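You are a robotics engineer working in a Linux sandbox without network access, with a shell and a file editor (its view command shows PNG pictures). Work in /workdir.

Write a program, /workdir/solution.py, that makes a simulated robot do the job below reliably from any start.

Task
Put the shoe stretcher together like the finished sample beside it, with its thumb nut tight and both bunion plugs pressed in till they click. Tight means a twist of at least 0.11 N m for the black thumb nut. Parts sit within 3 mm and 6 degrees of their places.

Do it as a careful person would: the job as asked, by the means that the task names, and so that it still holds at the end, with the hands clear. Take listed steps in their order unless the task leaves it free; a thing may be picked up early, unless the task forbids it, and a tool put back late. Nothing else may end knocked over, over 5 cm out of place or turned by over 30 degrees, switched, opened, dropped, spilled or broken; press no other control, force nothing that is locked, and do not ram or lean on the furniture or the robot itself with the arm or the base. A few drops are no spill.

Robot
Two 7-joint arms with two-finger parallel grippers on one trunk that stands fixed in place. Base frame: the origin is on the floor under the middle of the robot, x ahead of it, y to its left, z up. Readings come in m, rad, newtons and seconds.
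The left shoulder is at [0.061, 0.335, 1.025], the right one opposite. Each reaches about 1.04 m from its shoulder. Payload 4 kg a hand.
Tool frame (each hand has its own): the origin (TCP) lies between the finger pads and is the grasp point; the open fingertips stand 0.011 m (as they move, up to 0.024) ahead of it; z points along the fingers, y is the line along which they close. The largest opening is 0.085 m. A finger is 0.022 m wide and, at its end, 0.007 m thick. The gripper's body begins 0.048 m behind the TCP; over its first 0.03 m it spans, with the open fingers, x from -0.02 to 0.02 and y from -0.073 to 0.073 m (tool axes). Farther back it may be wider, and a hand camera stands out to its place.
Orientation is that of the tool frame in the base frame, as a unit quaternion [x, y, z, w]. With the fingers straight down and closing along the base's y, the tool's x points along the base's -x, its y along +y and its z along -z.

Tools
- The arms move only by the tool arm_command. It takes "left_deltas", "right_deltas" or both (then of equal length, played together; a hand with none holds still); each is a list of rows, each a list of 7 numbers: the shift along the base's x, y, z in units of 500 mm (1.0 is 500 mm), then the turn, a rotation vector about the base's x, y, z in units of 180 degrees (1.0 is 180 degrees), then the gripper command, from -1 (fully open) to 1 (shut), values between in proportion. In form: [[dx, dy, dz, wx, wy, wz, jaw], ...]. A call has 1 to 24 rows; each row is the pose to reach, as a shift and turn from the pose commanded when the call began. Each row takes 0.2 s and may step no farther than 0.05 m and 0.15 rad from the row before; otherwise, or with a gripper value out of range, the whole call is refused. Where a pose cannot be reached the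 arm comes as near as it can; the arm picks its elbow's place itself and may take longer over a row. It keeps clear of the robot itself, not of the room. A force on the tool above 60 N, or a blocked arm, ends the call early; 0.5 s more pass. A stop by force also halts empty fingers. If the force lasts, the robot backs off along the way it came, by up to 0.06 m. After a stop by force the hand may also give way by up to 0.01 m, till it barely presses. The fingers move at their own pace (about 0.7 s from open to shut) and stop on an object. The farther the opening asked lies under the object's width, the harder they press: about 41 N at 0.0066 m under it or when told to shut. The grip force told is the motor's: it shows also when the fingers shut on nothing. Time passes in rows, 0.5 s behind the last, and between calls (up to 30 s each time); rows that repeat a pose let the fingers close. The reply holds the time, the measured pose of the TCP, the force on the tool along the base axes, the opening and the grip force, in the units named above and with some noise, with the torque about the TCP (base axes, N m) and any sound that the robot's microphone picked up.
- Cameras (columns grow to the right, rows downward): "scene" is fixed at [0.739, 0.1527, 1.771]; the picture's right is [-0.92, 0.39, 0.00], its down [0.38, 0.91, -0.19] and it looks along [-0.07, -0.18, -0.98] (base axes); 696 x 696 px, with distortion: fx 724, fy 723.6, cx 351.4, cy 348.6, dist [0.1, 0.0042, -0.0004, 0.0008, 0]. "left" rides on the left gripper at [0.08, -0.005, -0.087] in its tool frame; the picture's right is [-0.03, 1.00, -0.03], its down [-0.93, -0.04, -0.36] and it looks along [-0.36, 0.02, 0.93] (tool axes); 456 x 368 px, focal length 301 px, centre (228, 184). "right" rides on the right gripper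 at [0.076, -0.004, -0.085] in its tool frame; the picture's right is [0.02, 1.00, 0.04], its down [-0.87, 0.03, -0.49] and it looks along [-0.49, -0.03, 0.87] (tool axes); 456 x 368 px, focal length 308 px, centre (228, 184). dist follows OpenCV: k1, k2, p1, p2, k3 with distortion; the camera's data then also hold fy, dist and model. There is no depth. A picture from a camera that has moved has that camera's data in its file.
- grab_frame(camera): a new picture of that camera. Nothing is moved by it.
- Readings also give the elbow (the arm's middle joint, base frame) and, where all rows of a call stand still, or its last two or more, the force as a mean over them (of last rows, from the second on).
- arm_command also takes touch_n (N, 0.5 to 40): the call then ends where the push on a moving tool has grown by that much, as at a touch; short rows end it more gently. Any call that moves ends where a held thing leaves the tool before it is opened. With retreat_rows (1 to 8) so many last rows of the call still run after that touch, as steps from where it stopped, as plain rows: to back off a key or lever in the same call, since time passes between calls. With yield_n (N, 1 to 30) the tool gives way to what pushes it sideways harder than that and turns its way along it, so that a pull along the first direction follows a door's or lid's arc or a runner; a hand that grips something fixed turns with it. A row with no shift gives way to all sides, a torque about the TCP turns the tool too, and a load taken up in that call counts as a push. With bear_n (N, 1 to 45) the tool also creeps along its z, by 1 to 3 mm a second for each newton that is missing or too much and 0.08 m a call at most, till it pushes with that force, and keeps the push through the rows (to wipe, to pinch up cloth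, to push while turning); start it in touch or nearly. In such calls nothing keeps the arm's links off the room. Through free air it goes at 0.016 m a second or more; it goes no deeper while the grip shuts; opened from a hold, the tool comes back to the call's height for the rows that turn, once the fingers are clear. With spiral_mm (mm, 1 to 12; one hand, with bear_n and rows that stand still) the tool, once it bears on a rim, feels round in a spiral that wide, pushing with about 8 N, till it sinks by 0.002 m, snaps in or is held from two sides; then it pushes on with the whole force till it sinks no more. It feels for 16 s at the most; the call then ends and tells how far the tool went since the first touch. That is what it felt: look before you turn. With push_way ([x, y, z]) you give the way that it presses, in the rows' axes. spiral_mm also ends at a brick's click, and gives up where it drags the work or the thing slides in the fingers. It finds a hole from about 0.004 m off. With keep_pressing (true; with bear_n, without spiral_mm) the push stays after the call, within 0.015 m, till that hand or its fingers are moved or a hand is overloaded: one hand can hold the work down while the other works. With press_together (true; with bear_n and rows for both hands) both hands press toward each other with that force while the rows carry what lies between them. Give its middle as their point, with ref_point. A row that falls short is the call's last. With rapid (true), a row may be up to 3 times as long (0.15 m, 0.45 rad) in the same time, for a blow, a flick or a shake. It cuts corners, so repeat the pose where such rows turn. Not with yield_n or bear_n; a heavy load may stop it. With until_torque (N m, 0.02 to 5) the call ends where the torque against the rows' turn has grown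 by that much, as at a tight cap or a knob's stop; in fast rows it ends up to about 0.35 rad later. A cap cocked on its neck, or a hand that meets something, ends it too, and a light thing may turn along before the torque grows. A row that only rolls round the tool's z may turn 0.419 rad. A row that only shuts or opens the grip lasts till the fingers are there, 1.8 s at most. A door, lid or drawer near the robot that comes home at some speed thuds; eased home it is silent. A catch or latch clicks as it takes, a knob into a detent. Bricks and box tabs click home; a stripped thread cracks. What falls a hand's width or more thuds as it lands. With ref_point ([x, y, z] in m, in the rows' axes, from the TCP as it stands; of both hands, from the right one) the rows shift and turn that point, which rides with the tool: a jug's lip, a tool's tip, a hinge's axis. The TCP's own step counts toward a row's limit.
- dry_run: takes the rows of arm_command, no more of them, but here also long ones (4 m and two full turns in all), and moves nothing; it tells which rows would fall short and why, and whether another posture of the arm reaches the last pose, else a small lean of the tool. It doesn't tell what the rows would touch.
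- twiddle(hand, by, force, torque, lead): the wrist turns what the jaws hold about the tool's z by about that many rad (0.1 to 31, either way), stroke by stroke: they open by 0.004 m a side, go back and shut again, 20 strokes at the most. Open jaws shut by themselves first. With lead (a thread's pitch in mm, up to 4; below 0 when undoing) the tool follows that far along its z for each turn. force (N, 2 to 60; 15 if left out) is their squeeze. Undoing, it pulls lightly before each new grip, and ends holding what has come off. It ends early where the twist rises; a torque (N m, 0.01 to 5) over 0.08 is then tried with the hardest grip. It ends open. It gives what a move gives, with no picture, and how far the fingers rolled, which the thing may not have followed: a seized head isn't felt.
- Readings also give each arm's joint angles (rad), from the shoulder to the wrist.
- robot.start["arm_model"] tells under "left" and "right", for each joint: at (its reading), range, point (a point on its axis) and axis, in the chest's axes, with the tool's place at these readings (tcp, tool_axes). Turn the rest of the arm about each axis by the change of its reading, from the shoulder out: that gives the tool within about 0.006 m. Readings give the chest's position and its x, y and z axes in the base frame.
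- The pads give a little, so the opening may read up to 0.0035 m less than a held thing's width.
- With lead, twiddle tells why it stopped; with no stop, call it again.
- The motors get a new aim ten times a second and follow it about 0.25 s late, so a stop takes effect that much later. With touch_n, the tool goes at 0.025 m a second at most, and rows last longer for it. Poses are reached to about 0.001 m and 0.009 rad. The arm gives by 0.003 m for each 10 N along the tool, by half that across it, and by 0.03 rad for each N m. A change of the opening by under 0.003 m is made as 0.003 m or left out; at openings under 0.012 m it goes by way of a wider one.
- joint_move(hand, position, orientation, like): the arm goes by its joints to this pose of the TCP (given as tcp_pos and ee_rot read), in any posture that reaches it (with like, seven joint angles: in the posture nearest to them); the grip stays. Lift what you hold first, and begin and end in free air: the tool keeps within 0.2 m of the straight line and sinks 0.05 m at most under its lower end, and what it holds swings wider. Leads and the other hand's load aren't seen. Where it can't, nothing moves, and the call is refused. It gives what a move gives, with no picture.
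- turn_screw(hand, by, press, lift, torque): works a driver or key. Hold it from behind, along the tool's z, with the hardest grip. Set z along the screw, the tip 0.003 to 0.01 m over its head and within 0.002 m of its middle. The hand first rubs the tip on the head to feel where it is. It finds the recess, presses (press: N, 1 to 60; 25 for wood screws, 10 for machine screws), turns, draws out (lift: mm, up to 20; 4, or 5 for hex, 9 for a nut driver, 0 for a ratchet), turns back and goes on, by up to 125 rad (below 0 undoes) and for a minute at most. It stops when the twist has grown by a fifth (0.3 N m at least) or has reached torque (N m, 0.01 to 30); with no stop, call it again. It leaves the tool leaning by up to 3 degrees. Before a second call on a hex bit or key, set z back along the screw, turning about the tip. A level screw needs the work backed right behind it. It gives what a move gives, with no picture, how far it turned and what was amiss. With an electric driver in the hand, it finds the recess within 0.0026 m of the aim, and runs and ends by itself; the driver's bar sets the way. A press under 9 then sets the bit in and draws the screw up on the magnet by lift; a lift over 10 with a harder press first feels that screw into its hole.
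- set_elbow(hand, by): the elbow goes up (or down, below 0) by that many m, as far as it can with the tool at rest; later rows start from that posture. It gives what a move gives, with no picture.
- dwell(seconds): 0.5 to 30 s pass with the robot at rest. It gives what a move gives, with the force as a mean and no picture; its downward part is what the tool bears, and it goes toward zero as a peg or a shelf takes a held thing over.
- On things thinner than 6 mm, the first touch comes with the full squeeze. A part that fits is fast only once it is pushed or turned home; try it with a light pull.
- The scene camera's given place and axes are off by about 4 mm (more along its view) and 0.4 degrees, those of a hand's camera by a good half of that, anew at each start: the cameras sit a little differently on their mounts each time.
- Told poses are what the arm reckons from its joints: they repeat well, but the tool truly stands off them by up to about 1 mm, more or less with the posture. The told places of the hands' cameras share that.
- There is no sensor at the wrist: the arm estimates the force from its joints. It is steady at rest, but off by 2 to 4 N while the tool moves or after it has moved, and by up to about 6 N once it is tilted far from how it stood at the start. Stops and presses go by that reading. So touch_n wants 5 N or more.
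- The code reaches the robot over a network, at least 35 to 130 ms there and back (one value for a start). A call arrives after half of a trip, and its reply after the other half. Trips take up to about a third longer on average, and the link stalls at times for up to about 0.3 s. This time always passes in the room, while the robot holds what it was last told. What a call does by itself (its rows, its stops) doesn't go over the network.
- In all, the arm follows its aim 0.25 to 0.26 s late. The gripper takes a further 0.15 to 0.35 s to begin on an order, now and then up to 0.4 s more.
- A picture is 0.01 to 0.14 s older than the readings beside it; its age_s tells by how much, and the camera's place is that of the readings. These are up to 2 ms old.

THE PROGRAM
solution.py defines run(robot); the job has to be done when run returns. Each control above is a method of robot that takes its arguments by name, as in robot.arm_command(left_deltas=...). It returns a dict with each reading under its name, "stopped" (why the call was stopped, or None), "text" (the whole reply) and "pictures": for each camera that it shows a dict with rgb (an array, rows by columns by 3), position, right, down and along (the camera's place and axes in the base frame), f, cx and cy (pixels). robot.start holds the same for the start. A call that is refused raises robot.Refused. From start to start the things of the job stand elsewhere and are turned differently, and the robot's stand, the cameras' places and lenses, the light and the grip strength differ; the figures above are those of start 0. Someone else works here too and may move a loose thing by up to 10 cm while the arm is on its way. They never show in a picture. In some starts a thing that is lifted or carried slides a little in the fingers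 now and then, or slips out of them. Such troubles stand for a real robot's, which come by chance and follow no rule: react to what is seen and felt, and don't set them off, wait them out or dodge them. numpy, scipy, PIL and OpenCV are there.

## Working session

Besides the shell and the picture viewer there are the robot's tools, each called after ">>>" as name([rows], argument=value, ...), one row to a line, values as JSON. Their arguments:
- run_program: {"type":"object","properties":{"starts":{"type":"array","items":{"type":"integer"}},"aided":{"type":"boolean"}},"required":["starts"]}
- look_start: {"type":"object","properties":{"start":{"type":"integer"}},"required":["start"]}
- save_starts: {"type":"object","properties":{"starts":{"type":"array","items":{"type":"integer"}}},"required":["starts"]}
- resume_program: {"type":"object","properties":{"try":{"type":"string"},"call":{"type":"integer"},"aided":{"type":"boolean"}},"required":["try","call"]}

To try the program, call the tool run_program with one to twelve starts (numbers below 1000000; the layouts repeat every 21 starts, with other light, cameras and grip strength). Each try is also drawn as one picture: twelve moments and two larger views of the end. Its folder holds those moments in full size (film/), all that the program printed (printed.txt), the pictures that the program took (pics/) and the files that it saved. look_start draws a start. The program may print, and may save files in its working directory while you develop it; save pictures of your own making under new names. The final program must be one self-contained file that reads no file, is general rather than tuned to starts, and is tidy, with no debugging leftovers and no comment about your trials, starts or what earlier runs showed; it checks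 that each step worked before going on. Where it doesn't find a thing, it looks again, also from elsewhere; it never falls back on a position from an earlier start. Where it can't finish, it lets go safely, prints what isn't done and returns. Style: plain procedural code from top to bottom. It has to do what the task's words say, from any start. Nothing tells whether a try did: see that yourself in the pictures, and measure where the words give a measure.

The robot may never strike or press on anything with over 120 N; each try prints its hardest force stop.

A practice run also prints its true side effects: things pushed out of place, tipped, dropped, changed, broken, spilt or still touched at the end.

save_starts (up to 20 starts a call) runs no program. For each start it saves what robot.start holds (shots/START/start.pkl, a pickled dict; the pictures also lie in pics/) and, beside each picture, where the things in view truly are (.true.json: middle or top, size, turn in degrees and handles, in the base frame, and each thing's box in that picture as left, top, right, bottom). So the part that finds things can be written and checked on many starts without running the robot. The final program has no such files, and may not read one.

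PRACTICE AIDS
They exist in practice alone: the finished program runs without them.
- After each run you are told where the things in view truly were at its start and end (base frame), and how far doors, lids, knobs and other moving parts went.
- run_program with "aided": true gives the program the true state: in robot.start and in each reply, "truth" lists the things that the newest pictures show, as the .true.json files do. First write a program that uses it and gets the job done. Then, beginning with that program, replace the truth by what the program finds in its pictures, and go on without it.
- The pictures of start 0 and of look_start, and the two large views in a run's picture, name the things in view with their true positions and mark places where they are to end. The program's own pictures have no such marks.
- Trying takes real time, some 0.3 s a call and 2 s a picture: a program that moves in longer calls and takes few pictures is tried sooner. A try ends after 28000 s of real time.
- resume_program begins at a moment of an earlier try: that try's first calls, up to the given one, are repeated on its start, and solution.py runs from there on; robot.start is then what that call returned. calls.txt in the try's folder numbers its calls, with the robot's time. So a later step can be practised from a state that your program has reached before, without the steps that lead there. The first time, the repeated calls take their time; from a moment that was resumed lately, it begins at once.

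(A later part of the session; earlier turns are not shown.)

View /workdir/v/a.png

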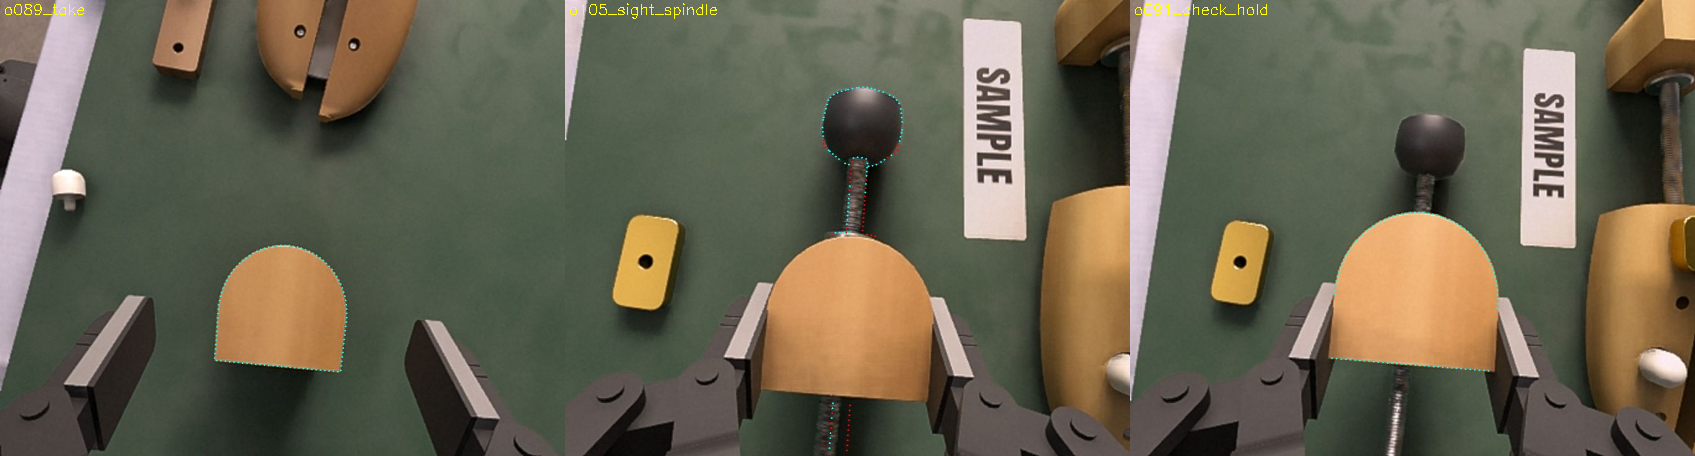

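```bash
cd /workdir && wc -l src/*.py && cat src/60_look.py
```

```text
   84 src/10_base.py
  187 src/20_shapes.py
  158 src/30_fit.py
  159 src/35_find.py
  155 src/40_arm.py
  458 src/50_plan.py
  355 src/60_look.py
  439 src/70_work.py
 1995 total
# ---------------------------------------------------------------- looking at things

ROUGH_HEIGHT = 0.73     # a table's height, as a first guess for the board's
PARKED_JOINTS = [-1.1, 0.8, -1.6, 1.9, 0.7, 1.5, 2.4]
# How well a thing has to show from afar and from close by. Bright steel and the black nut show few of their edges.
LEAST_MERIT = {SAMPLE: 0.38, SPINDLE: 0.35, NUT: 0.45, **dict.fromkeys(TOES, 0.62), **dict.fromkeys(PLUGS, 0.33)}
LEAST_SHARE = {SPINDLE: 0.42, NUT: 0.44, HEEL: 0.56, BRIDGE: 0.56, **dict.fromkeys(TOES, 0.68), **dict.fromkeys(PLUGS, 0.62)}


def park(hand):
    """Takes the hand out of the work and out of the scene camera's way."""
    goal = shift(0.38, 0.45 * SIDE[hand], 0.98) @ DOWN
    if apart(tool(hand), goal) > 0.02:
        try:
            travel(hand, goal) if BOARD in PLACE else move(hand, goal)
        except Trouble:
            play(hand, line_to(hand, shift(z=np.clip(0.95 - tool(hand)[2, 3], 0, 0.2)) @ tool(hand), 0.02))
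    if apart(tool(hand), goal) > 0.02 or np.abs(reading(hand, 'joint angles') - PARKED_JOINTS).max() > 1.2:
        call('joint_move', hand=hand, position=goal[:3, 3].tolist(), orientation=[0, 1, 0, 0], like=PARKED_JOINTS)


def free_way_for(hand):
    park('left' if hand == 'right' else 'right')


def nearer_hand(point):
    """Gives the hand that is nearer to the point, open and with the other one out of its way."""
    hand = min(SIDE, key=lambda hand: norm(point - shoulder(hand)) + 0.15 * norm(point - tool(hand)[:3, 3]))
    free_way_for(hand)
    open_wide(hand)
    return hand


def open_wide(hand):
    if STATE['opening'][hand] < FULL_OPENING:
        now = tool(hand)
        rise = safe_levels(hand, [now], make_relief(), FULL_OPENING)[0] - now[2, 3]
        if rise > 0:
            move(hand, shift(z=rise) @ now, 0.015)
        grip(hand, FULL_OPENING)


def vantage(hand, point, distance, views=()):
    """A pose in which the hand's camera faces the point, from another side than in the views so far."""
    mount = STATE['mount'][hand]
    aim = put(mount, unit([0, -0.15, 1]) * distance)
    poses = np.array([shift(*point) @ turn(z=yaw) @ DOWN @ turn(y=pitch) @ shift(*-aim)
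                      for yaw in np.arange(18) * PI / 9 for pitch in (-0.45, -0.1, 0.3, 0.6, 0.9)])
    eyes = (poses @ mount)[:, :3, 3]
    costs = strain(hand, poses) + [0.2 * norm(rotvec(T @ inv(tool(hand)))) for T in poses]
    costs += 40 * np.maximum(safe_levels(hand, poses, make_relief()) - poses[:, 2, 3], 0)
    for view in views:
        costs += 2 * np.exp(-2 * np.sum((unit(eyes - point) - unit(view['T'][:3, 3] - point)) ** 2, 1))
    if not np.isfinite(costs.min()):
        raise Trouble('the place is out of sight')
    return poses[costs.argmin()]


def views_round(hand, pose, spread):
    """Views from both sides of a pose and, last, from the pose itself or from as near over it as is safe."""
    views = []
    nearer = np.sign(pose[:3, 1] @ (tool(hand) - pose)[:3, 3] + 1e-9)
    for side in (nearer, -nearer, 0):
        if side == 0 or np.isfinite(strain(hand, shift(z=0.02) @ pose @ shift(y=side * spread), 1.04)):
            travel(hand, pose @ shift(y=side * spread))
            views.append(look(hand))
    return views


def scene_view():
    picture = call('grab_frame', camera='scene')['pictures']['scene']
    return make_view(picture, STATE['scene error'] @ told_camera(picture))


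def besides(*names):
    """The shapes of what else stands on the board."""
    return shapes_of(set(PLACE) - {BOARD, *names})


def lookalikes(name):
    """The shapes in whose place that thing is not sought. A plug may stand on the holder, a fallen part lie on the spindle."""
    spared = [name] + [HOLDER] * (name in PLUGS)
    if name not in STATE['tumbled'] or SPINDLE not in PLACE:
        return besides(*spared)
    return besides(SPINDLE, *spared) + [piece for part in STATE['built'] if MATERIALS[part] == MATERIALS[name]
                                        for piece in moved(SHAPE[part], PLACE[SPINDLE] @ seat(part))]


def covered(views, shape):
    return [dict(view, cover=view['cover'] + shape) for view in views]


def in_sight(view, name, T):
    return in_picture(view, project(view, put(T, corners(name)))).mean()


def forget_moved(view):
    """Drops the places at which the view no longer shows the thing."""
    for name in set(PLACE) - {BOARD, *PLUGS}:
        T, share, *_ = fit(covered([view], besides(name)), SHAPE[name], PLACE[name], [3 * MM, 3 * MM, 0, 0, 0, 0.03], (3, 2, 1, 1))
        if in_sight(view, name, T) > 0.6 and (share < 0.45 or apart(T, PLACE[name]) > 8 * MM):
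            STATE['last seen'][name] = PLACE.pop(name)


def note_bare_ends(view):
    """Notes each end of the table that shows in one plain colour, and so has nothing on it."""
    for end in (1, -1):
        points = put(PLACE[BOARD], grid(0.05, 0.1, 0.01).reshape(-1, 3) + [0.51 * end, 0.11, -0.012])
        seen = in_picture(view, project(view, points)) & ~hidden(points, view['T'][:3, 3], view['cover'], MM)
        tint = read_pixels(view['tint'], project(view, points[None]))[0, seen]
        if seen.mean() > 0.75 and np.mean(norm((tint - np.median(tint, 0)) * [1, 1, 0.2], axis=1) < 0.1) > 0.93:
            STATE['bare ends'].add(end)


def note_missing(view):
    """Looks in the view for every thing whose place is not known; first for the sample, whose parts look like the loose ones.

    Gives the doubtful sightings of fallen parts: (merit, name, pose).
    """
    doubtful = []
    for name in MATERIALS:
        if name in PLACE or name in STATE['built'] or name not in (SAMPLE, SPINDLE) and SAMPLE not in PLACE:
            continue
        for merit, T in search(view, name, lookalikes(name)):
            if name in PLACE or any(norm(middle(name, T)[:2] - point[:2]) < 0.015 for point in STATE['not at'].get(name, [])):
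                continue
            fallen, near = name in STATE['tumbled'], on_board(middle(name, T)[None], -0.03)
            if merit > (0.5 if may_have_rolled(name) else 0.25 if fallen and near else LEAST_MERIT.get(name, 0.5)):
                PLACE[name] = T
                STATE['measured'].discard(name)
            elif fallen and name in SEAT and merit > (0.22 if may_have_rolled(name) or not near else 0.1):
                doubtful.append((merit + 0.08 * near, name, T))
    return doubtful


def find(*wanted):
    """Brings the things' places up to date, and searches the table with the hands' cameras for wanted ones."""
    for hand in SIDE:
        park(hand)
    view = scene_view()
    forget_moved(view)
    note_bare_ends(view)
    doubtful = note_missing(view)
    spots = list(put(PLACE[BOARD], [(x, y, 0) for y in (0.07, -0.12) for x in (-0.2, -0.33, 0, 0.17, 0.33)]))
    spots.sort(key=lambda spot: bool(in_picture(view, project(view, spot), 90)))
    spots[:0] = [middle(name, STATE['last seen'][name]) for name in wanted if name not in PLACE and name in STATE['last seen']]
    if any(may_have_rolled(name) for name in wanted):
        spots += list(put(PLACE[BOARD], [(0.47, 0.1, 0), (0.47, -0.1, 0), (-0.47, -0.1, 0), (0.25, 0.19, 0), (0, 0.19, 0)]))
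    for spot in spots:
        missing = [name for name in wanted if name not in PLACE]
        if not missing:
            return
        hand = nearer_hand(spot)
        travel(hand, vantage(hand, spot, 0.26 if set(missing) <= set(PLUGS) else 0.36))
        doubtful += note_missing(look(hand))
    for _, name, T in sorted(doubtful, key=lambda sighting: -sighting[0]):
        if name in wanted:
            PLACE.setdefault(name, T)
    if not set(wanted) <= set(PLACE):
        STATE['not at'].clear()


def measure(views, name, starts):
    """The pose of a thing by close views, the share of its edges that they bear out, and the factor on its size."""
    views, lean = covered(views, besides(name)), 0 if name == SPINDLE else 0.15
    T, share, growth = best_fit(views, SHAPE[name], starts, [5 * MM] * 3 + [lean, lean, 0.15], (8, 5, 3, 2, 1.5, 1, 1),
                                growth=STATE['size doubt'])
    if lean and tilt(T) < 0.05:
        level = pose_change(shift(*middle(name, T)), np.r_[0, 0, 0, between(T[:3, 2], UP), 0]) @ T
        T, share, *_ = fit(views, SHAPE[name], level, [3 * MM] * 3 + [0, 0, 0.05], (1.5, 1, 1))
    return T, share, growth


def turned_in_place(name, T, ways):
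    return [shift(*(middle(name, T) - middle(name, way))) @ way for way in turn(z=heading(T)) @ np.array(ways)]


def other_ways(name, T):
    """Poses in which a small thing would take up the same room."""
    return [T] if name in TOES or name == SPINDLE else [T] + turned_in_place(name, T, ways_to_lie(name))


def nudged(name, T):
    """Poses a little off T, from which a fit may find a better match. A block that has tumbled is also rolled."""
    step = np.r_[[2.5 * MM] * 3, 0, 0, 5 * MM / np.ptp(corners(name), axis=0).max(), 0]
    poses = [pose_change(shift(*middle(name, T)), sign * step * np.eye(7)[axis]) @ T for axis in (0, 1, 2, 5) for sign in (1, -1)]
    return poses + [T @ turn(x=roll) for roll in (0.25, -0.25, 0.5, -0.5, 0.75, -0.75) if name in BLOCKS and tilt(T) > 0.3]


def tumbled_ways(view, name, T):
    """The likeliest poses of a fallen thing that shows in the view about where it would at T."""
    point = on_level(view['T'][:3, 3], middle(name, T), PLACE[BOARD][2, 3] + (0.025 if name in BLOCKS else 0.016))
    starts = turned_in_place(name, shift(*(point - middle(name, T))) @ T, ways_to_tumble(name))
    found = [fit([view], SHAPE[name], start, [0.012] * 3 + [0.3] * 3, (10, 7, 5, 3, 2, 1.5), shift(*point)) for start in starts]
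    return [result[0] for result in sorted(found, key=lambda result: -result[3])[:12]]


def inspect(name):
    """Measures a thing, and what lies round it, from close by. Gives the views."""
    point = middle(name, PLACE[name])
    hand, along = nearer_hand(point), put(inv(PLACE[BOARD]), point)[0]
    if abs(along) > 0.38 and np.sign(along) not in STATE['bare ends']:
        travel(hand, vantage(hand, put(PLACE[BOARD], [0.5 * np.sign(along), 0.1, 0]), 0.42))
        note_bare_ends(look(hand))
    views = views_round(hand, vantage(hand, point, 0.15 + 0.3 * np.ptp(corners(name), axis=0).max()), 0.045)
    T, share, _ = measure(views, name, other_ways(name, PLACE[name]))
    if share < 0.8:
        rough = [pose for _, pose in search(views[-1], name, lookalikes(name)) if norm(middle(name, pose) - point) < 0.13][:2]
        T, share, _ = measure(views, name, [T] + [way for pose in rough for way in other_ways(name, pose)])
        if share < min(LEAST_SHARE[name] + 0.15, 0.75) and name in SEAT:
            rough.append(PLACE[name])
            T, share, _ = measure(views, name, [T] + [way for pose in rough for way in tumbled_ways(views[-1], name, pose)])
    for _ in range(4):
        before = share
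        T, share, _ = measure(views, name, other_ways(name, T) + nudged(name, T))
        if share < before + 0.03:
            break
    points = put(T, bulk(name))
    afloat = np.min(points[:, 2] - heights_under(make_relief([name]), 0, points)) > 0.014
    buried = min(hidden(points, view['T'][:3, 3], besides(name), -MM).mean() for view in views) > 0.5
    if share < LEAST_SHARE[name] or buried or afloat and share < 0.75:
        STATE['last seen'][name] = PLACE.pop(name)
        STATE['not at'].setdefault(name, []).append(point)
        raise Trouble(f'the {name} is not where it seemed to be')
    if name in (BRIDGE, NUT) and tilt(T) > PI / 2:
        T = T @ upside_down(name)
    if name in PLUGS or name == NUT:
        T = shift(*T[:3, 3]) @ turn(z=np.arctan2(T[1, 2], T[0, 2])) @ turn(y=tilt(T))
    PLACE[name] = T
    STATE['measured'].add(name)
    for other in set(PLACE) - {name, SPINDLE, *PLUGS}:
        if other == BOARD or in_sight(views[-1], other, PLACE[other]) > 0.4:
            leeway = [3 * MM, 3 * MM, 0, 0, 0, 0.003] if other == BOARD else [3 * MM, 3 * MM, MM, 0, 0, 0.05]
            T, share, *_ = fit(covered(views, besides(other)), SHAPE[other], PLACE[other], leeway)
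            if share > 0.6:
                PLACE[other] = shift(z=(PLACE[other] - T)[2, 3]) @ T
    return views


def size_up():
    """Finds the board and all on it, the cameras' true places, the board's height and the parts' size."""
    STATE.update({'size doubt': 0.025, 'scene error': np.eye(4)})
    PLACE.clear()
    make_shapes(1.0)
    for hand in SIDE:
        park(hand)
        calibrate(hand)
    PLACE[BOARD] = find_board(scene_view(), ROUGH_HEIGHT)
    find(SPINDLE)
    need(SPINDLE)
    views = inspect(SPINDLE)
    for _ in range(3):
        PLACE[SPINDLE], _, growth = measure(views, SPINDLE, [PLACE[SPINDLE]])
        make_shapes(STATE['size'] * growth)
    STATE['size doubt'] = 0.0
    spindle = PLACE[SPINDLE]
    for hand in SIDE:
        park(hand)
    view = scene_view()
    PLACE.clear()
    PLACE[BOARD] = find_board(view, spindle[2, 3])
    starts = [shift(x, y) @ spindle for x, y in itertools.product((-0.01, 0, 0.01), repeat=2)]
    seen, share, _ = best_fit([view], SHAPE[SPINDLE], starts, [0.01, 0.01, 0, 0, 0, 0.004])
    if share < LEAST_SHARE[SPINDLE]:
        raise Trouble('the spindle has been moved')
    STATE['scene error'] = spindle @ inv(seen)
    PLACE.update({BOARD: STATE['scene error'] @ PLACE[BOARD], SPINDLE: spindle})
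    find(SAMPLE)
    need(SAMPLE)
    find(*MATERIALS)


def need(*names):
    for name in names:
        if name not in PLACE:
            STATE['tumbled'].add(name)
            raise Trouble(f'the {name} is nowhere to be seen')


def fit_spindle(views, part, start, leeway):
    """The spindle's pose as it counts for that part. The toe blocks have play on their pins, so a plug goes by its own one."""
    if part not in PLUGS:
        return fit(views, SHAPE[SPINDLE], start, leeway, (8, 5, 3, 2, 1.5, 1, 1))[:2]
    own = list(TOES)[PLUGS.index(part)]
    rest = [piece for other in STATE['built'] if other != own for piece in moved(SHAPE[other], start @ seat(other))]
    T, share, *_ = fit(covered(views, rest), SHAPE[own], start @ seat(own), leeway, (5, 3, 2, 1.5, 1, 1))
    return T @ inv(seat(own)), share


def sight_spindle(views, part):
    """Brings the spindle's place up to date from close views; a single view does not tell its height."""
    views, T = covered(views, besides(SPINDLE)), PLACE[SPINDLE]
    if views[1:]:
        starts = [T] + [T @ shift(x, y) for x, y in itertools.product((-2.5 * MM, 2.5 * MM), repeat=2)]
        T, share = max((fit_spindle(views, SPINDLE, start, [3 * MM, 3 * MM, 1.5 * MM, 0, 0, 0.03]) for start in starts),
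                       key=lambda found: found[1])
        if part in PLUGS:
            T = fit_spindle(views, part, T, [MM, MM, MM, 0, 0, 0.02])[0]
    else:
        T, share = fit_spindle(views, part, T, [2 * MM, 2 * MM, 0, 0, 0, 0.005])
    if share < LEAST_SHARE[SPINDLE] - 0.05:
        STATE['last seen'][SPINDLE] = PLACE.pop(SPINDLE)
        raise Trouble('the spindle has been moved')
    PLACE[SPINDLE] = T


def views_of_seat(name):
    """Views from three sides of a part that was put on the spindle, each lined up with the rest of the work."""
    set_built([part for part in STATE['built'] if part != name])
    PLACE.setdefault(name, PLACE[SPINDLE] @ seat(name))
    point, views = middle(name, PLACE[name]), []
    hand = nearer_hand(point)
    for _ in range(3):
        travel(hand, vantage(hand, point, 0.135 + 0.4 * np.ptp(corners(name), axis=0).max(), views))
        views.append(look(hand))
    sight_spindle(views, name)
    for view in views:
        seen = fit_spindle(covered([view], besides(SPINDLE)), name, PLACE[SPINDLE], [0.5 * MM] * 3 + [0] * 3)[0]
        view['T'] = PLACE[SPINDLE] @ inv(seen) @ view['T']
    return views


def off_seat(name):
    """Looks at a part that was put on the spindle, and gives its pose as seen from its seat."""
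    views = views_of_seat(name)
    home = PLACE[SPINDLE] @ seat(name)
    shape = SHAPE[name][:1] if name in PLUGS else SHAPE[name]
    yaws = (0, 0.3, -0.3) if name == BRIDGE else (0,)
    starts = [shift(z=z * MM) @ home @ turn(z=yaw) for z in np.linspace(0, MEETS[name], 4) for yaw in yaws]
    PLACE[name], share, _ = best_fit(covered(views, besides(name)), shape, starts, [3 * MM] * 3 + [0.1] * 3)
    if share < LEAST_SHARE[name]:
        askew = turned_in_place(name, shift(z=MEETS[name] * MM) @ home, [T for T in ways_to_tumble(name) if tilt(T) < 1.1])
        PLACE[name], share, _ = measure(views, name, [PLACE[name]] + askew)
    if share < LEAST_SHARE[name] - 0.04:
        STATE['last seen'][name] = PLACE.pop(name)
        STATE['tumbled'].add(name)
        raise Trouble(f'the {name} is not on the spindle')
    return inv(home) @ PLACE[name]


def nut_off_seat():
    error = off_seat(NUT)
    set_built(STATE['built'] + [NUT])
    return error


def bridge_angle():
    """Looks how far the bridge plate stands turned under the nut."""
    views = views_of_seat(BRIDGE)
    starts = [PLACE[SPINDLE] @ seat(BRIDGE) @ turn(z=yaw) for yaw in np.arange(-8, 8) * PI / 16]
    T = best_fit(covered(views, besides(BRIDGE)), SHAPE[BRIDGE], starts, [MM] * 3 + [0.02, 0.02, 0.1])[0]
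    set_built(STATE['built'] + [BRIDGE])
    return heading(inv(PLACE[SPINDLE]) @ T)
```

```bash
cd /workdir && cat src/70_work.py
```

```text
# ---------------------------------------------------------------- handling parts

# Where a part is tried, one place after the other, in mm from where its seat is seen.
FEELING = [(0, 0), (0, 0), (0.7, 0), (-0.7, 0), (0, 0.7), (0, -0.7), (1.1, 1.1), (-1.1, -1.1), (1.1, -1.1), (-1.1, 1.1)]


def take(hand, name, grasp):
    """Shuts the hand on a thing where it lies."""
    free_way_for(hand)
    open_wide(hand)
    views = views_round(hand, shift(z=0.035) @ grasp['pose'] @ grasp['T'], 0.03)
    T, share, *_ = fit(covered(views, besides(name)), SHAPE[name], grasp['pose'], [2 * MM] * 3 + [0, 0, 0.03])
    last_share = fit(covered(views[-1:], besides(name)), SHAPE[name], T, [MM, MM, 0, 0, 0, 0], (1.5, 1))[1]
    if min(share, last_share + 0.1) < LEAST_SHARE[name] - 0.08 or apart(T, grasp['pose']) > 5 * MM:
        raise Trouble(f'the {name} has been moved')
    goal = T @ grasp['T']
    STATE['failed grasps'].append(grasp['pose'] @ grasp['T'])
    grip(hand, grasp['opening'])
    settle(hand, shift(z=(tool(hand) - goal)[2, 3]) @ goal)
    if lower(hand, goal, 8):
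        if apart(tool(hand), goal) > 3 * MM:
            raise Trouble(f'something is in the way at the {name}')
        move(hand, shift(z=MM) @ tool(hand))
    hold = inv(tool(hand)) @ T
    if grasp['square'] and name != SPINDLE:
        grip(hand, grasp['width'] + 2 * MM)
    width = grip(hand, max(grasp['width'] - 0.014, 0))
    if abs(width + 1.5 * MM - grasp['width']) > (4 if grasp['square'] else 9) * MM:
        raise Trouble(f'the fingers missed the {name} and shut to {width / MM:.1f} mm')
    STATE.update({'failed grasps': [], 'clicked': False})
    HELD[hand] = name, shift(y=(inv(grasp['T']) - hold)[1, 3]) @ hold
    STATE['last seen'][name] = PLACE.pop(name)
    STATE['taken at'], STATE['first hold'] = tool(hand), HELD[hand][1]


def as_held(hand):
    """The grasp that the hand has of its load, as the only way to carry it."""
    return {hand: [dict(T=inv(HELD[hand][1]), width=float(reading(hand, 'gripper_width')), cost=0)]}


def check_hold(hand, view):
    """Sees how the part really lies in the fingers. One that has slid far in them has to be taken anew."""
    name, hold = HELD[hand]
    view, first = dict(view, cover=view['fingers']), view['tool'] @ STATE['first hold']
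    start, pads = view['tool'] @ hold if name in BLOCKS else first, view['tool'] @ shift(z=0.015)
    leeway = [MM, MM, MM, 0.02, 0.03, 0.02] if name in BLOCKS else [MM, MM, 0.5 * MM, 0.01, 0.02, 0.01]
    T, share, *_ = fit([view], SHAPE[name], start, leeway, frame=pads)
    if name in BLOCKS and share < 0.8:
        for x, z, pitch in itertools.product((-4 * MM, 4 * MM), (-2 * MM, 4 * MM, 10 * MM), (-0.3, -0.15, 0, 0.15, 0.3)):
            slid = pose_change(pads, np.array([x, 0, z, 0, pitch, 0, 0])) @ start
            other, better, *_ = fit([view], SHAPE[name], slid, np.multiply(leeway, [3, 1, 3, 3, 4, 1]),
                                    (10, 7, 5, 3, 2, 1.5, 1, 1), pads)
            if better - 0.1 > share:
                T, share = other, better - 0.1
    firm = share > (0.55 if name in TOES else 0.35) and apart(T @ inv(first) @ pads, pads) < (6 if name in BLOCKS else 2.5) * MM
    if firm or name in BLOCKS:
        HELD[hand] = name, inv(view['tool']) @ T
    if not firm:
        raise Trouble(f'the {name} has slid in the fingers')


def let_go(hand):
    """Opens the fingers a little and draws them up."""
    if hand in HELD:
        name, hold = HELD.pop(hand)
        PLACE[name] = tool(hand) @ hold
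    grip(hand, min(reading(hand, 'gripper_width') + 6.5 * MM, FULL_OPENING))
    move(hand, shift(z=0.025) @ tool(hand), 0.005)


def lay_down(hand, pose):
    """Carries the held part to a free spot and sets it down there."""
    goal = pose @ inv(HELD[hand][1])
    travel(hand, goal)
    if lower(hand, shift(z=-3 * MM) @ goal, 6):
        if apart(tool(hand), goal) > 0.012:
            raise Trouble(f'something is in the way under the {HELD[hand][0]}')
        move(hand, shift(z=0.5 * MM) @ tool(hand))
    let_go(hand)


def aim(hand, grasp, target, views=()):
    """Sees the held part and the spindle in the same pictures, and gives the tool's pose that brings the part to the target."""
    name, views = HELD[hand][0], views or [look(hand)]
    check_hold(hand, views[-1])
    sight_spindle(views, name)
    turned = norm(rotvec(grasp['T'] @ HELD[hand][1])) > 0.08
    if turned and not best_carry(as_held(hand), [shift(z=(LET_GO[name] + 1) * MM) @ PLACE[SPINDLE] @ target], make_relief()):
        raise Trouble(f'the {name} has turned in the fingers')
    return PLACE[SPINDLE] @ target @ inv(HELD[hand][1])


def put_on(hand, grasp, target):
    """Lowers the held part toward that pose on the spindle till it is engaged, and lets it go."""
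    name = HELD[hand][0]
    over = shift(z=(MEETS[name] + 4) * MM)
    past_the_stud = shift(y=2.5 * MM * TOES[name][0] if name in TOES else 0) @ over @ target
    check_hold(hand, look(hand))
    goal = aim(hand, grasp, past_the_stud, views_round(hand, PLACE[SPINDLE] @ past_the_stud @ grasp['T'], 0.025))
    travel(hand, goal)
    if lower(hand, goal, 10):
        raise Trouble(f'something is in the way of the {name}')
    for attempt, (x, y) in enumerate(FEELING):
        goal = aim(hand, grasp, shift(x * MM, y * MM) @ target)
        settle(hand, shift(z=-2 * MM) @ over @ goal)
        force = 12 if name in PLUGS or attempt > 0 and name not in BLOCKS else 7
        lower(hand, shift(z=-(12 if name in PLUGS else 3) * MM) @ goal, force)
        goal = aim(hand, grasp, target)
        miss = ((tool(hand) - goal) @ HELD[hand][1])[:3, 3] / MM
        slack = 2.5 if name not in PLUGS else (1.5 if miss[2] < 6.5 else 1) + attempt / 10
        if miss[2] < ENGAGED[name] + min(attempt, 5) / 4 and norm(miss[:2]) < slack:
            let_go(hand)
            return
        move(hand, shift(z=max(MEETS[name] + 4 - miss[2], 3) * MM) @ tool(hand), 0.005)
    raise Trouble(f'the {name} does not go on')


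def put_away(name, room):
    """Takes a loose part away from those points; tells whether there was a way to."""
    inspect(name)
    carry = plan_clearing(name, room)
    if carry:
        hand, grasp, pose = carry
        take(hand, name, grasp)
        move(hand, shift(z=0.02) @ tool(hand), 0.005)
        lay_down(hand, pose)
    return bool(carry)


def slide_spindle(name):
    """Moves the spindle toward where that part can be worked on, or first a loose part that is in its way."""
    plan = plan_slide(name)
    if not plan:
        room = room_for_slide(name)
        if any(gap(taken_up_by(part), room) < 0.02 and put_away(part, room) for part in loose_parts()):
            return
        plan = plan_slide(name, final=False)
    if not plan:
        raise Trouble(f'there is no room to fit the {name}')
    hand, grasp, poses = plan
    riders = {part: inv(PLACE[SPINDLE]) @ PLACE[part] for part in SEAT if over_seat(part)}
    take(hand, SPINDLE, grasp)
    if poses[1:]:
        height, hold = tool(hand)[2, 3], HELD[hand][1]
        play(hand, [shift(z=height - T[2, 3]) @ T for T in poses[1:] @ inv(hold)], touch_n=14)
        let_go(hand)
    else:
        move(hand, shift(z=0.02) @ tool(hand), 0.005)
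        lay_down(hand, poses[0])
    PLACE.update({part: PLACE[SPINDLE] @ T for part, T in riders.items()})
    STATE['measured'].discard(SPINDLE)


def make_room(name):
    """Moves the nearest thing that can be moved away from a part that the fingers cannot get at."""
    room = taken_up_by(name)
    gaps = {other: gap(taken_up_by(other), room) for other in loose_parts() + [SPINDLE] if other != name}
    for other in sorted(gaps, key=gaps.get):
        if other == SPINDLE and gaps[other] < 0.1:
            slide_spindle(name)
            return
        if gaps[other] < 0.045 and put_away(other, room):
            return
    raise Trouble(f'the {name} cannot be taken where it lies')


def bring(name):
    """Takes a loose part one step on: onto the spindle if it can be done, else to where it can."""
    inspect(name)
    if name in PLUGS and over_seat(name):
        return
    carry, direct = plan_carry(name) if workable(name) else (None, False)
    if not carry:
        STATE['failed grasps'].clear()
        if workable(name):
            make_room(name)
        else:
            slide_spindle(name)
        return
    hand, grasp, pose = carry
    target = shift(z=-LET_GO[name] * MM) @ inv(PLACE[SPINDLE]) @ pose
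    take(hand, name, grasp)
    move(hand, shift(z=0.02) @ tool(hand), 0.005)
    if direct:
        put_on(hand, grasp, target)
    else:
        lay_down(hand, pose)


def stand_over(name, hands, grasps, relief):
    """The best of those hands and grasps for work on that part; if none reaches it, the spindle is moved."""
    plan = best_carry(dict.fromkeys(hands, grasps), [shift(z=8 * MM) @ PLACE[SPINDLE]], relief)
    if not plan:
        slide_spindle(name)
        raise Trouble(f'the {name} was out of reach')
    return plan[:2]


def give(hand, force):
    """How far the arm's joints let the tool shift and turn under that force on the fingertips."""
    T = tool(hand)
    joints = np.array([shoulder(hand), reading(hand, 'elbow'), put(T, [0, 0, -WRIST_TO_TCP])])
    turns = np.cross(put(T, [0, 0, 0.02]) - joints, force) / np.array([[1000], [1000], [400]])
    return np.cross(turns, T[:3, 3] - joints).sum(0), turns.sum(0)


def press(hand, force, depth):
    """Pushes straight down, step by step, till something snaps or that force or depth is reached; then eases off."""
    start, rest, pushed, STATE['clicked'] = tool(hand), reading(hand, 'ft_force'), np.zeros(6), False
    for _ in range(30):
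        now = tool(hand)
        step, twist = give(hand, -4 * UP)
        goal = at(turn(*twist) @ start, np.r_[start[:2, 3], now[2, 3]] + step)
        pushed += np.r_[(goal - now)[:3, 3], rotvec(goal @ inv(now))]
        if play(hand, line_to(hand, goal, 1.5 * MM) + [goal] * 2)['stopped']:
            return
        if STATE['clicked'] or (reading(hand, 'ft_force') - rest)[2] > force or (start - tool(hand))[2, 3] > depth:
            break
    now = tool(hand)
    eased = at(turn(*-pushed[3:]) @ now, (2 * now - start)[:3, 3] - pushed[:3])
    play(hand, line_to(hand, eased, 5 * MM) + [eased] * 2)


def press_home(name, error):
    """Presses a part that stands proud down with the shut fingertips."""
    top = (0, 0, 13.7) if name in PLUGS else (0, 0, 49.6) if name == HEEL else (0, 8 * TOES[name][0], 31)
    grasps = upright_grasps(np.add(SEAT[name], top), 0, 0.06 if name in PLUGS else 0.4)
    hand, grasp = stand_over(name, SIDE, grasps, make_relief([name]))
    free_way_for(hand)
    open_wide(hand)
    sight_spindle(views_round(hand, shift(z=error[2, 3] + 0.03) @ PLACE[SPINDLE] @ grasp['T'], 0.03), name)
    goal = shift(z=error[2, 3] + 2 * MM) @ PLACE[SPINDLE] @ grasp['T']
    grip(hand, 0)
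    settle(hand, goal)
    press(hand, 48 if name in PLUGS else 25, error[2, 3] + 6 * MM)
    move(hand, shift(z=0.02) @ goal, 0.006)


def pinch_in_place(name, grasps, turned=0.0):
    """Shuts a hand on a part where it sits on the spindle, turns it back if it is turned by that angle, and lets go."""
    plan = best_carry(dict.fromkeys(SIDE, grasps), [PLACE[SPINDLE]], make_relief([name]))
    if plan:
        hand, grasp, _ = plan
        free_way_for(hand)
        open_wide(hand)
        sight_spindle(views_round(hand, shift(z=0.03) @ PLACE[SPINDLE] @ grasp['T'], 0.03), name)
        goal = PLACE[SPINDLE] @ turn(z=turned) @ grasp['T']
        grip(hand, grasp['width'] + 9 * MM)
        settle(hand, shift(z=0.016) @ goal)
        lower(hand, goal, 6)
        grip(hand, grasp['width'] - 4 * MM)
        if turned:
            move(hand, PLACE[SPINDLE] @ turn(z=-turned) @ inv(PLACE[SPINDLE]) @ tool(hand))
        let_go(hand)


def straighten(name, error):
    """Pinches a plug that leans in its hole upright."""
    yaw = np.arctan2(error[1, 2], error[0, 2]) + PI / 2
    point = np.add(SEAT[name], (0, 0, max(error[2, 3] / MM + 1, 5)))
    pinch_in_place(name, [pinch(point, yaw + half + aside, 0, 15.5, 3 * abs(aside))
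                          for half in (0, PI) for aside in (0, 0.3, -0.3, 0.6, -0.6)])


def refresh(*names):
    """Makes sure of the places of the spindle and of those parts."""
    find(SPINDLE, *names)
    need(SPINDLE, *names)
    if SPINDLE not in STATE['measured']:
        inspect(SPINDLE)


def fit_part(name):
    """Does what is next to get a part onto its seat; tells whether it sits there."""
    if not over_seat(name):
        refresh(name)
        bring(name)
    if not over_seat(name):
        return False
    error, room = off_seat(name), (1.5 if name in PLUGS else LET_GO[NUT] + 1.5 if name == NUT else 2.3) * MM
    if name in PLUGS and over_seat(name) and (error[2, 3] > room or not STATE['clicked']):
        if tilt(error) > 0.055 and error[2, 3] > room:
            straighten(name, error)
            error = off_seat(name)
        if over_seat(name) and tilt(error) < 0.09:
            press_home(name, error)
            error, room = off_seat(name), room + MM * STATE['clicked']
    elif name in BLOCKS and over_seat(name) and room < error[2, 3] < 0.016:
        press_home(name, error)
        error = off_seat(name)
    if sits(name, error, room):
        print(f'The {name} {"has clicked home" if name in PLUGS and STATE["clicked"] else "is in its place"}.')
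        set_built(STATE['built'] + [name])
        return True
    if over_seat(name) and name not in PLUGS:
        bring(name)
    return False


def sits(name, error, room):
    angle = 0 if name == NUT else tilt(error) if name in PLUGS else norm(rotvec(error))
    return norm(error[:2, 3]) < 2.5 * MM and error[2, 3] < room and angle < 0.1


def try_twist(hand):
    """Grips the nut and turns it on in small steps; tells whether it stood up to twice the twist that is asked."""
    play(hand, [tool(hand) @ turn(z=0.02 * k) for k in (1, 2, 3)])
    rest = reading(hand, 'ft_torque')[2]
    grip(hand, 0)
    for _ in range(18):
        play(hand, [tool(hand) @ turn(z=0.01 * k) for k in (1, 2)])
        twist = reading(hand, 'ft_torque')[2] - rest
        if twist > 2 * TIGHT:
            print(f'The {NUT} stands a twist of {twist:.2f} N m.')
            return True
    return False


def close_in_on_nut():
    """Sets one hand round the nut, and the other round the knob to keep the spindle from turning along. Gives both."""
    hand, helper = nut_and_knob_hands()
    if not workable(NUT):
        slide_spindle(NUT)
        raise Trouble(f'the {NUT} was out of reach')
    cage, grasp = plan_cage()[1], stand_over(NUT, [hand], upright_grasps(SEAT[NUT] + 2 * UP, 24.7), None)[1]
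    proud = max(nut_off_seat()[2, 3], 0)
    free_way_for(helper)
    open_wide(helper)
    sight_spindle(views_round(helper, shift(z=0.05) @ PLACE[SPINDLE] @ cage['T'], 0.03), NUT)
    grip(helper, cage['width'] + 0.012)
    move(helper, shift(z=0.05) @ PLACE[SPINDLE] @ cage['T'])
    if lower(helper, PLACE[SPINDLE] @ cage['T'], 8):
        raise Trouble('something is in the way at the knob')
    grip(helper, cage['width'] + 1.5 * MM)
    open_wide(hand)
    sight_spindle(views_round(hand, shift(z=proud + 0.03) @ PLACE[SPINDLE] @ grasp['T'], 0.025), NUT)
    goal = shift(z=proud) @ PLACE[SPINDLE] @ grasp['T']
    grip(hand, grasp['width'] + 0.011)
    settle(hand, shift(z=0.015) @ goal)
    if lower(hand, goal, 8):
        raise Trouble('something is in the way at the nut')
    return hand, helper


def run_nut_down():
    """Turns the nut till it stops; tells whether it is tight and down on the bridge plate."""
    hand, helper = close_in_on_nut()
    for _ in range(4):
        if 'stopped' in call('twiddle', hand=hand, by=31, lead=1.0, torque=0.3)['text']:
            break
    tight = try_twist(hand)
    let_go(hand)
    let_go(helper)
    return sits(NUT, nut_off_seat(), 2.3 * MM) and tight


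def square_bridge(turned):
    """Eases the nut, and turns the bridge plate back by that angle."""
    hand, helper = close_in_on_nut()
    call('twiddle', hand=hand, by=-2, lead=-1.0, force=40, torque=0.6)
    let_go(hand)
    let_go(helper)
    set_built([part for part in STATE['built'] if part != BRIDGE])
    ends = [pinch(SEAT[BRIDGE] + 3 * UP, yaw, pitch, 44, 0) for yaw in (0, PI) for pitch in (0, 0.3, -0.3)]
    pinch_in_place(BRIDGE, ends, turned)
    set_built(STATE['built'] + [BRIDGE])


def tighten_nut():
    """Tightens the nut, and sets the bridge plate straight again if it has turned along; tells whether both are right."""
    if NUT not in STATE['built'] and not fit_part(NUT):
        return False
    set_built([*TOES, HEEL, BRIDGE, NUT])
    refresh()
    for allowed in (0.065, 0.08, 0.095):
        if not run_nut_down():
            return False
        turned = bridge_angle()
        if abs(turned) < allowed:
            return True
        print(f'The {BRIDGE} stands {np.degrees(abs(turned)):.0f} degrees askew.')
        square_bridge(turned)
    return False


# ---------------------------------------------------------------- the job

def set_aside(hand):
    """Lays the held part on a free spot, if it can on its usual face."""
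    name, hold = HELD[hand]
    origin = STATE['taken at'] @ hold
    carry = plan_stopover(name, usual_face(name), origin, as_held(hand)) or plan_stopover(name, origin, origin, as_held(hand))
    lay_down(hand, carry[2] if carry else origin)


def clear_hands():
    """Sets down what the hands still hold, and takes them out of the work."""
    for hand in sorted(SIDE, key=lambda hand: -tool(hand)[2, 3]):
        for attempt in range(3):
            try:
                if hand in HELD and HELD[hand][0] != SPINDLE:
                    if attempt == 0:
                        set_aside(hand)
                    else:
                        lower(hand, shift(z=PLACE[BOARD][2, 3] - tool(hand)[2, 3]) @ tool(hand), 6)
                if hand in HELD or reading(hand, 'finger_force') > 5:
                    let_go(hand)
                park(hand)
                break
            except Trouble as trouble:
                print(f'clearing the {hand} hand: {trouble}')


def do_step(step):
    """Works at one step of the job till it is done; tells whether it is."""
    for _ in range(12):
        try:
            if step == 'survey':
                size_up()
                return True
            if tighten_nut() if step == 'tightening' else fit_part(step):
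                return True
        except Trouble as trouble:
            print(f'{step}: {trouble}')
            clear_hands()
    return False


def run(robot):
    STATE.update({'robot': robot, 'readings': dict(robot.start), 'opening': dict.fromkeys(SIDE, FULL_OPENING), 'mount': {},
                  'told mount': {}, 'built': [], 'measured': set(), 'tumbled': set(), 'last seen': {}, 'not at': {},
                  'failed grasps': [], 'bare ends': set(), 'clicked': False})
    HELD.clear()
    steps = ['survey', *TOES, HEEL, BRIDGE, NUT, 'tightening']
    while steps and do_step(steps[0]):
        steps.pop(0)
    steps += [plug for plug in PLUGS if steps or not do_step(plug)]
    clear_hands()
    print('Not done: ' + ', '.join(steps) if steps else 'The shoe stretcher is put together.')
```

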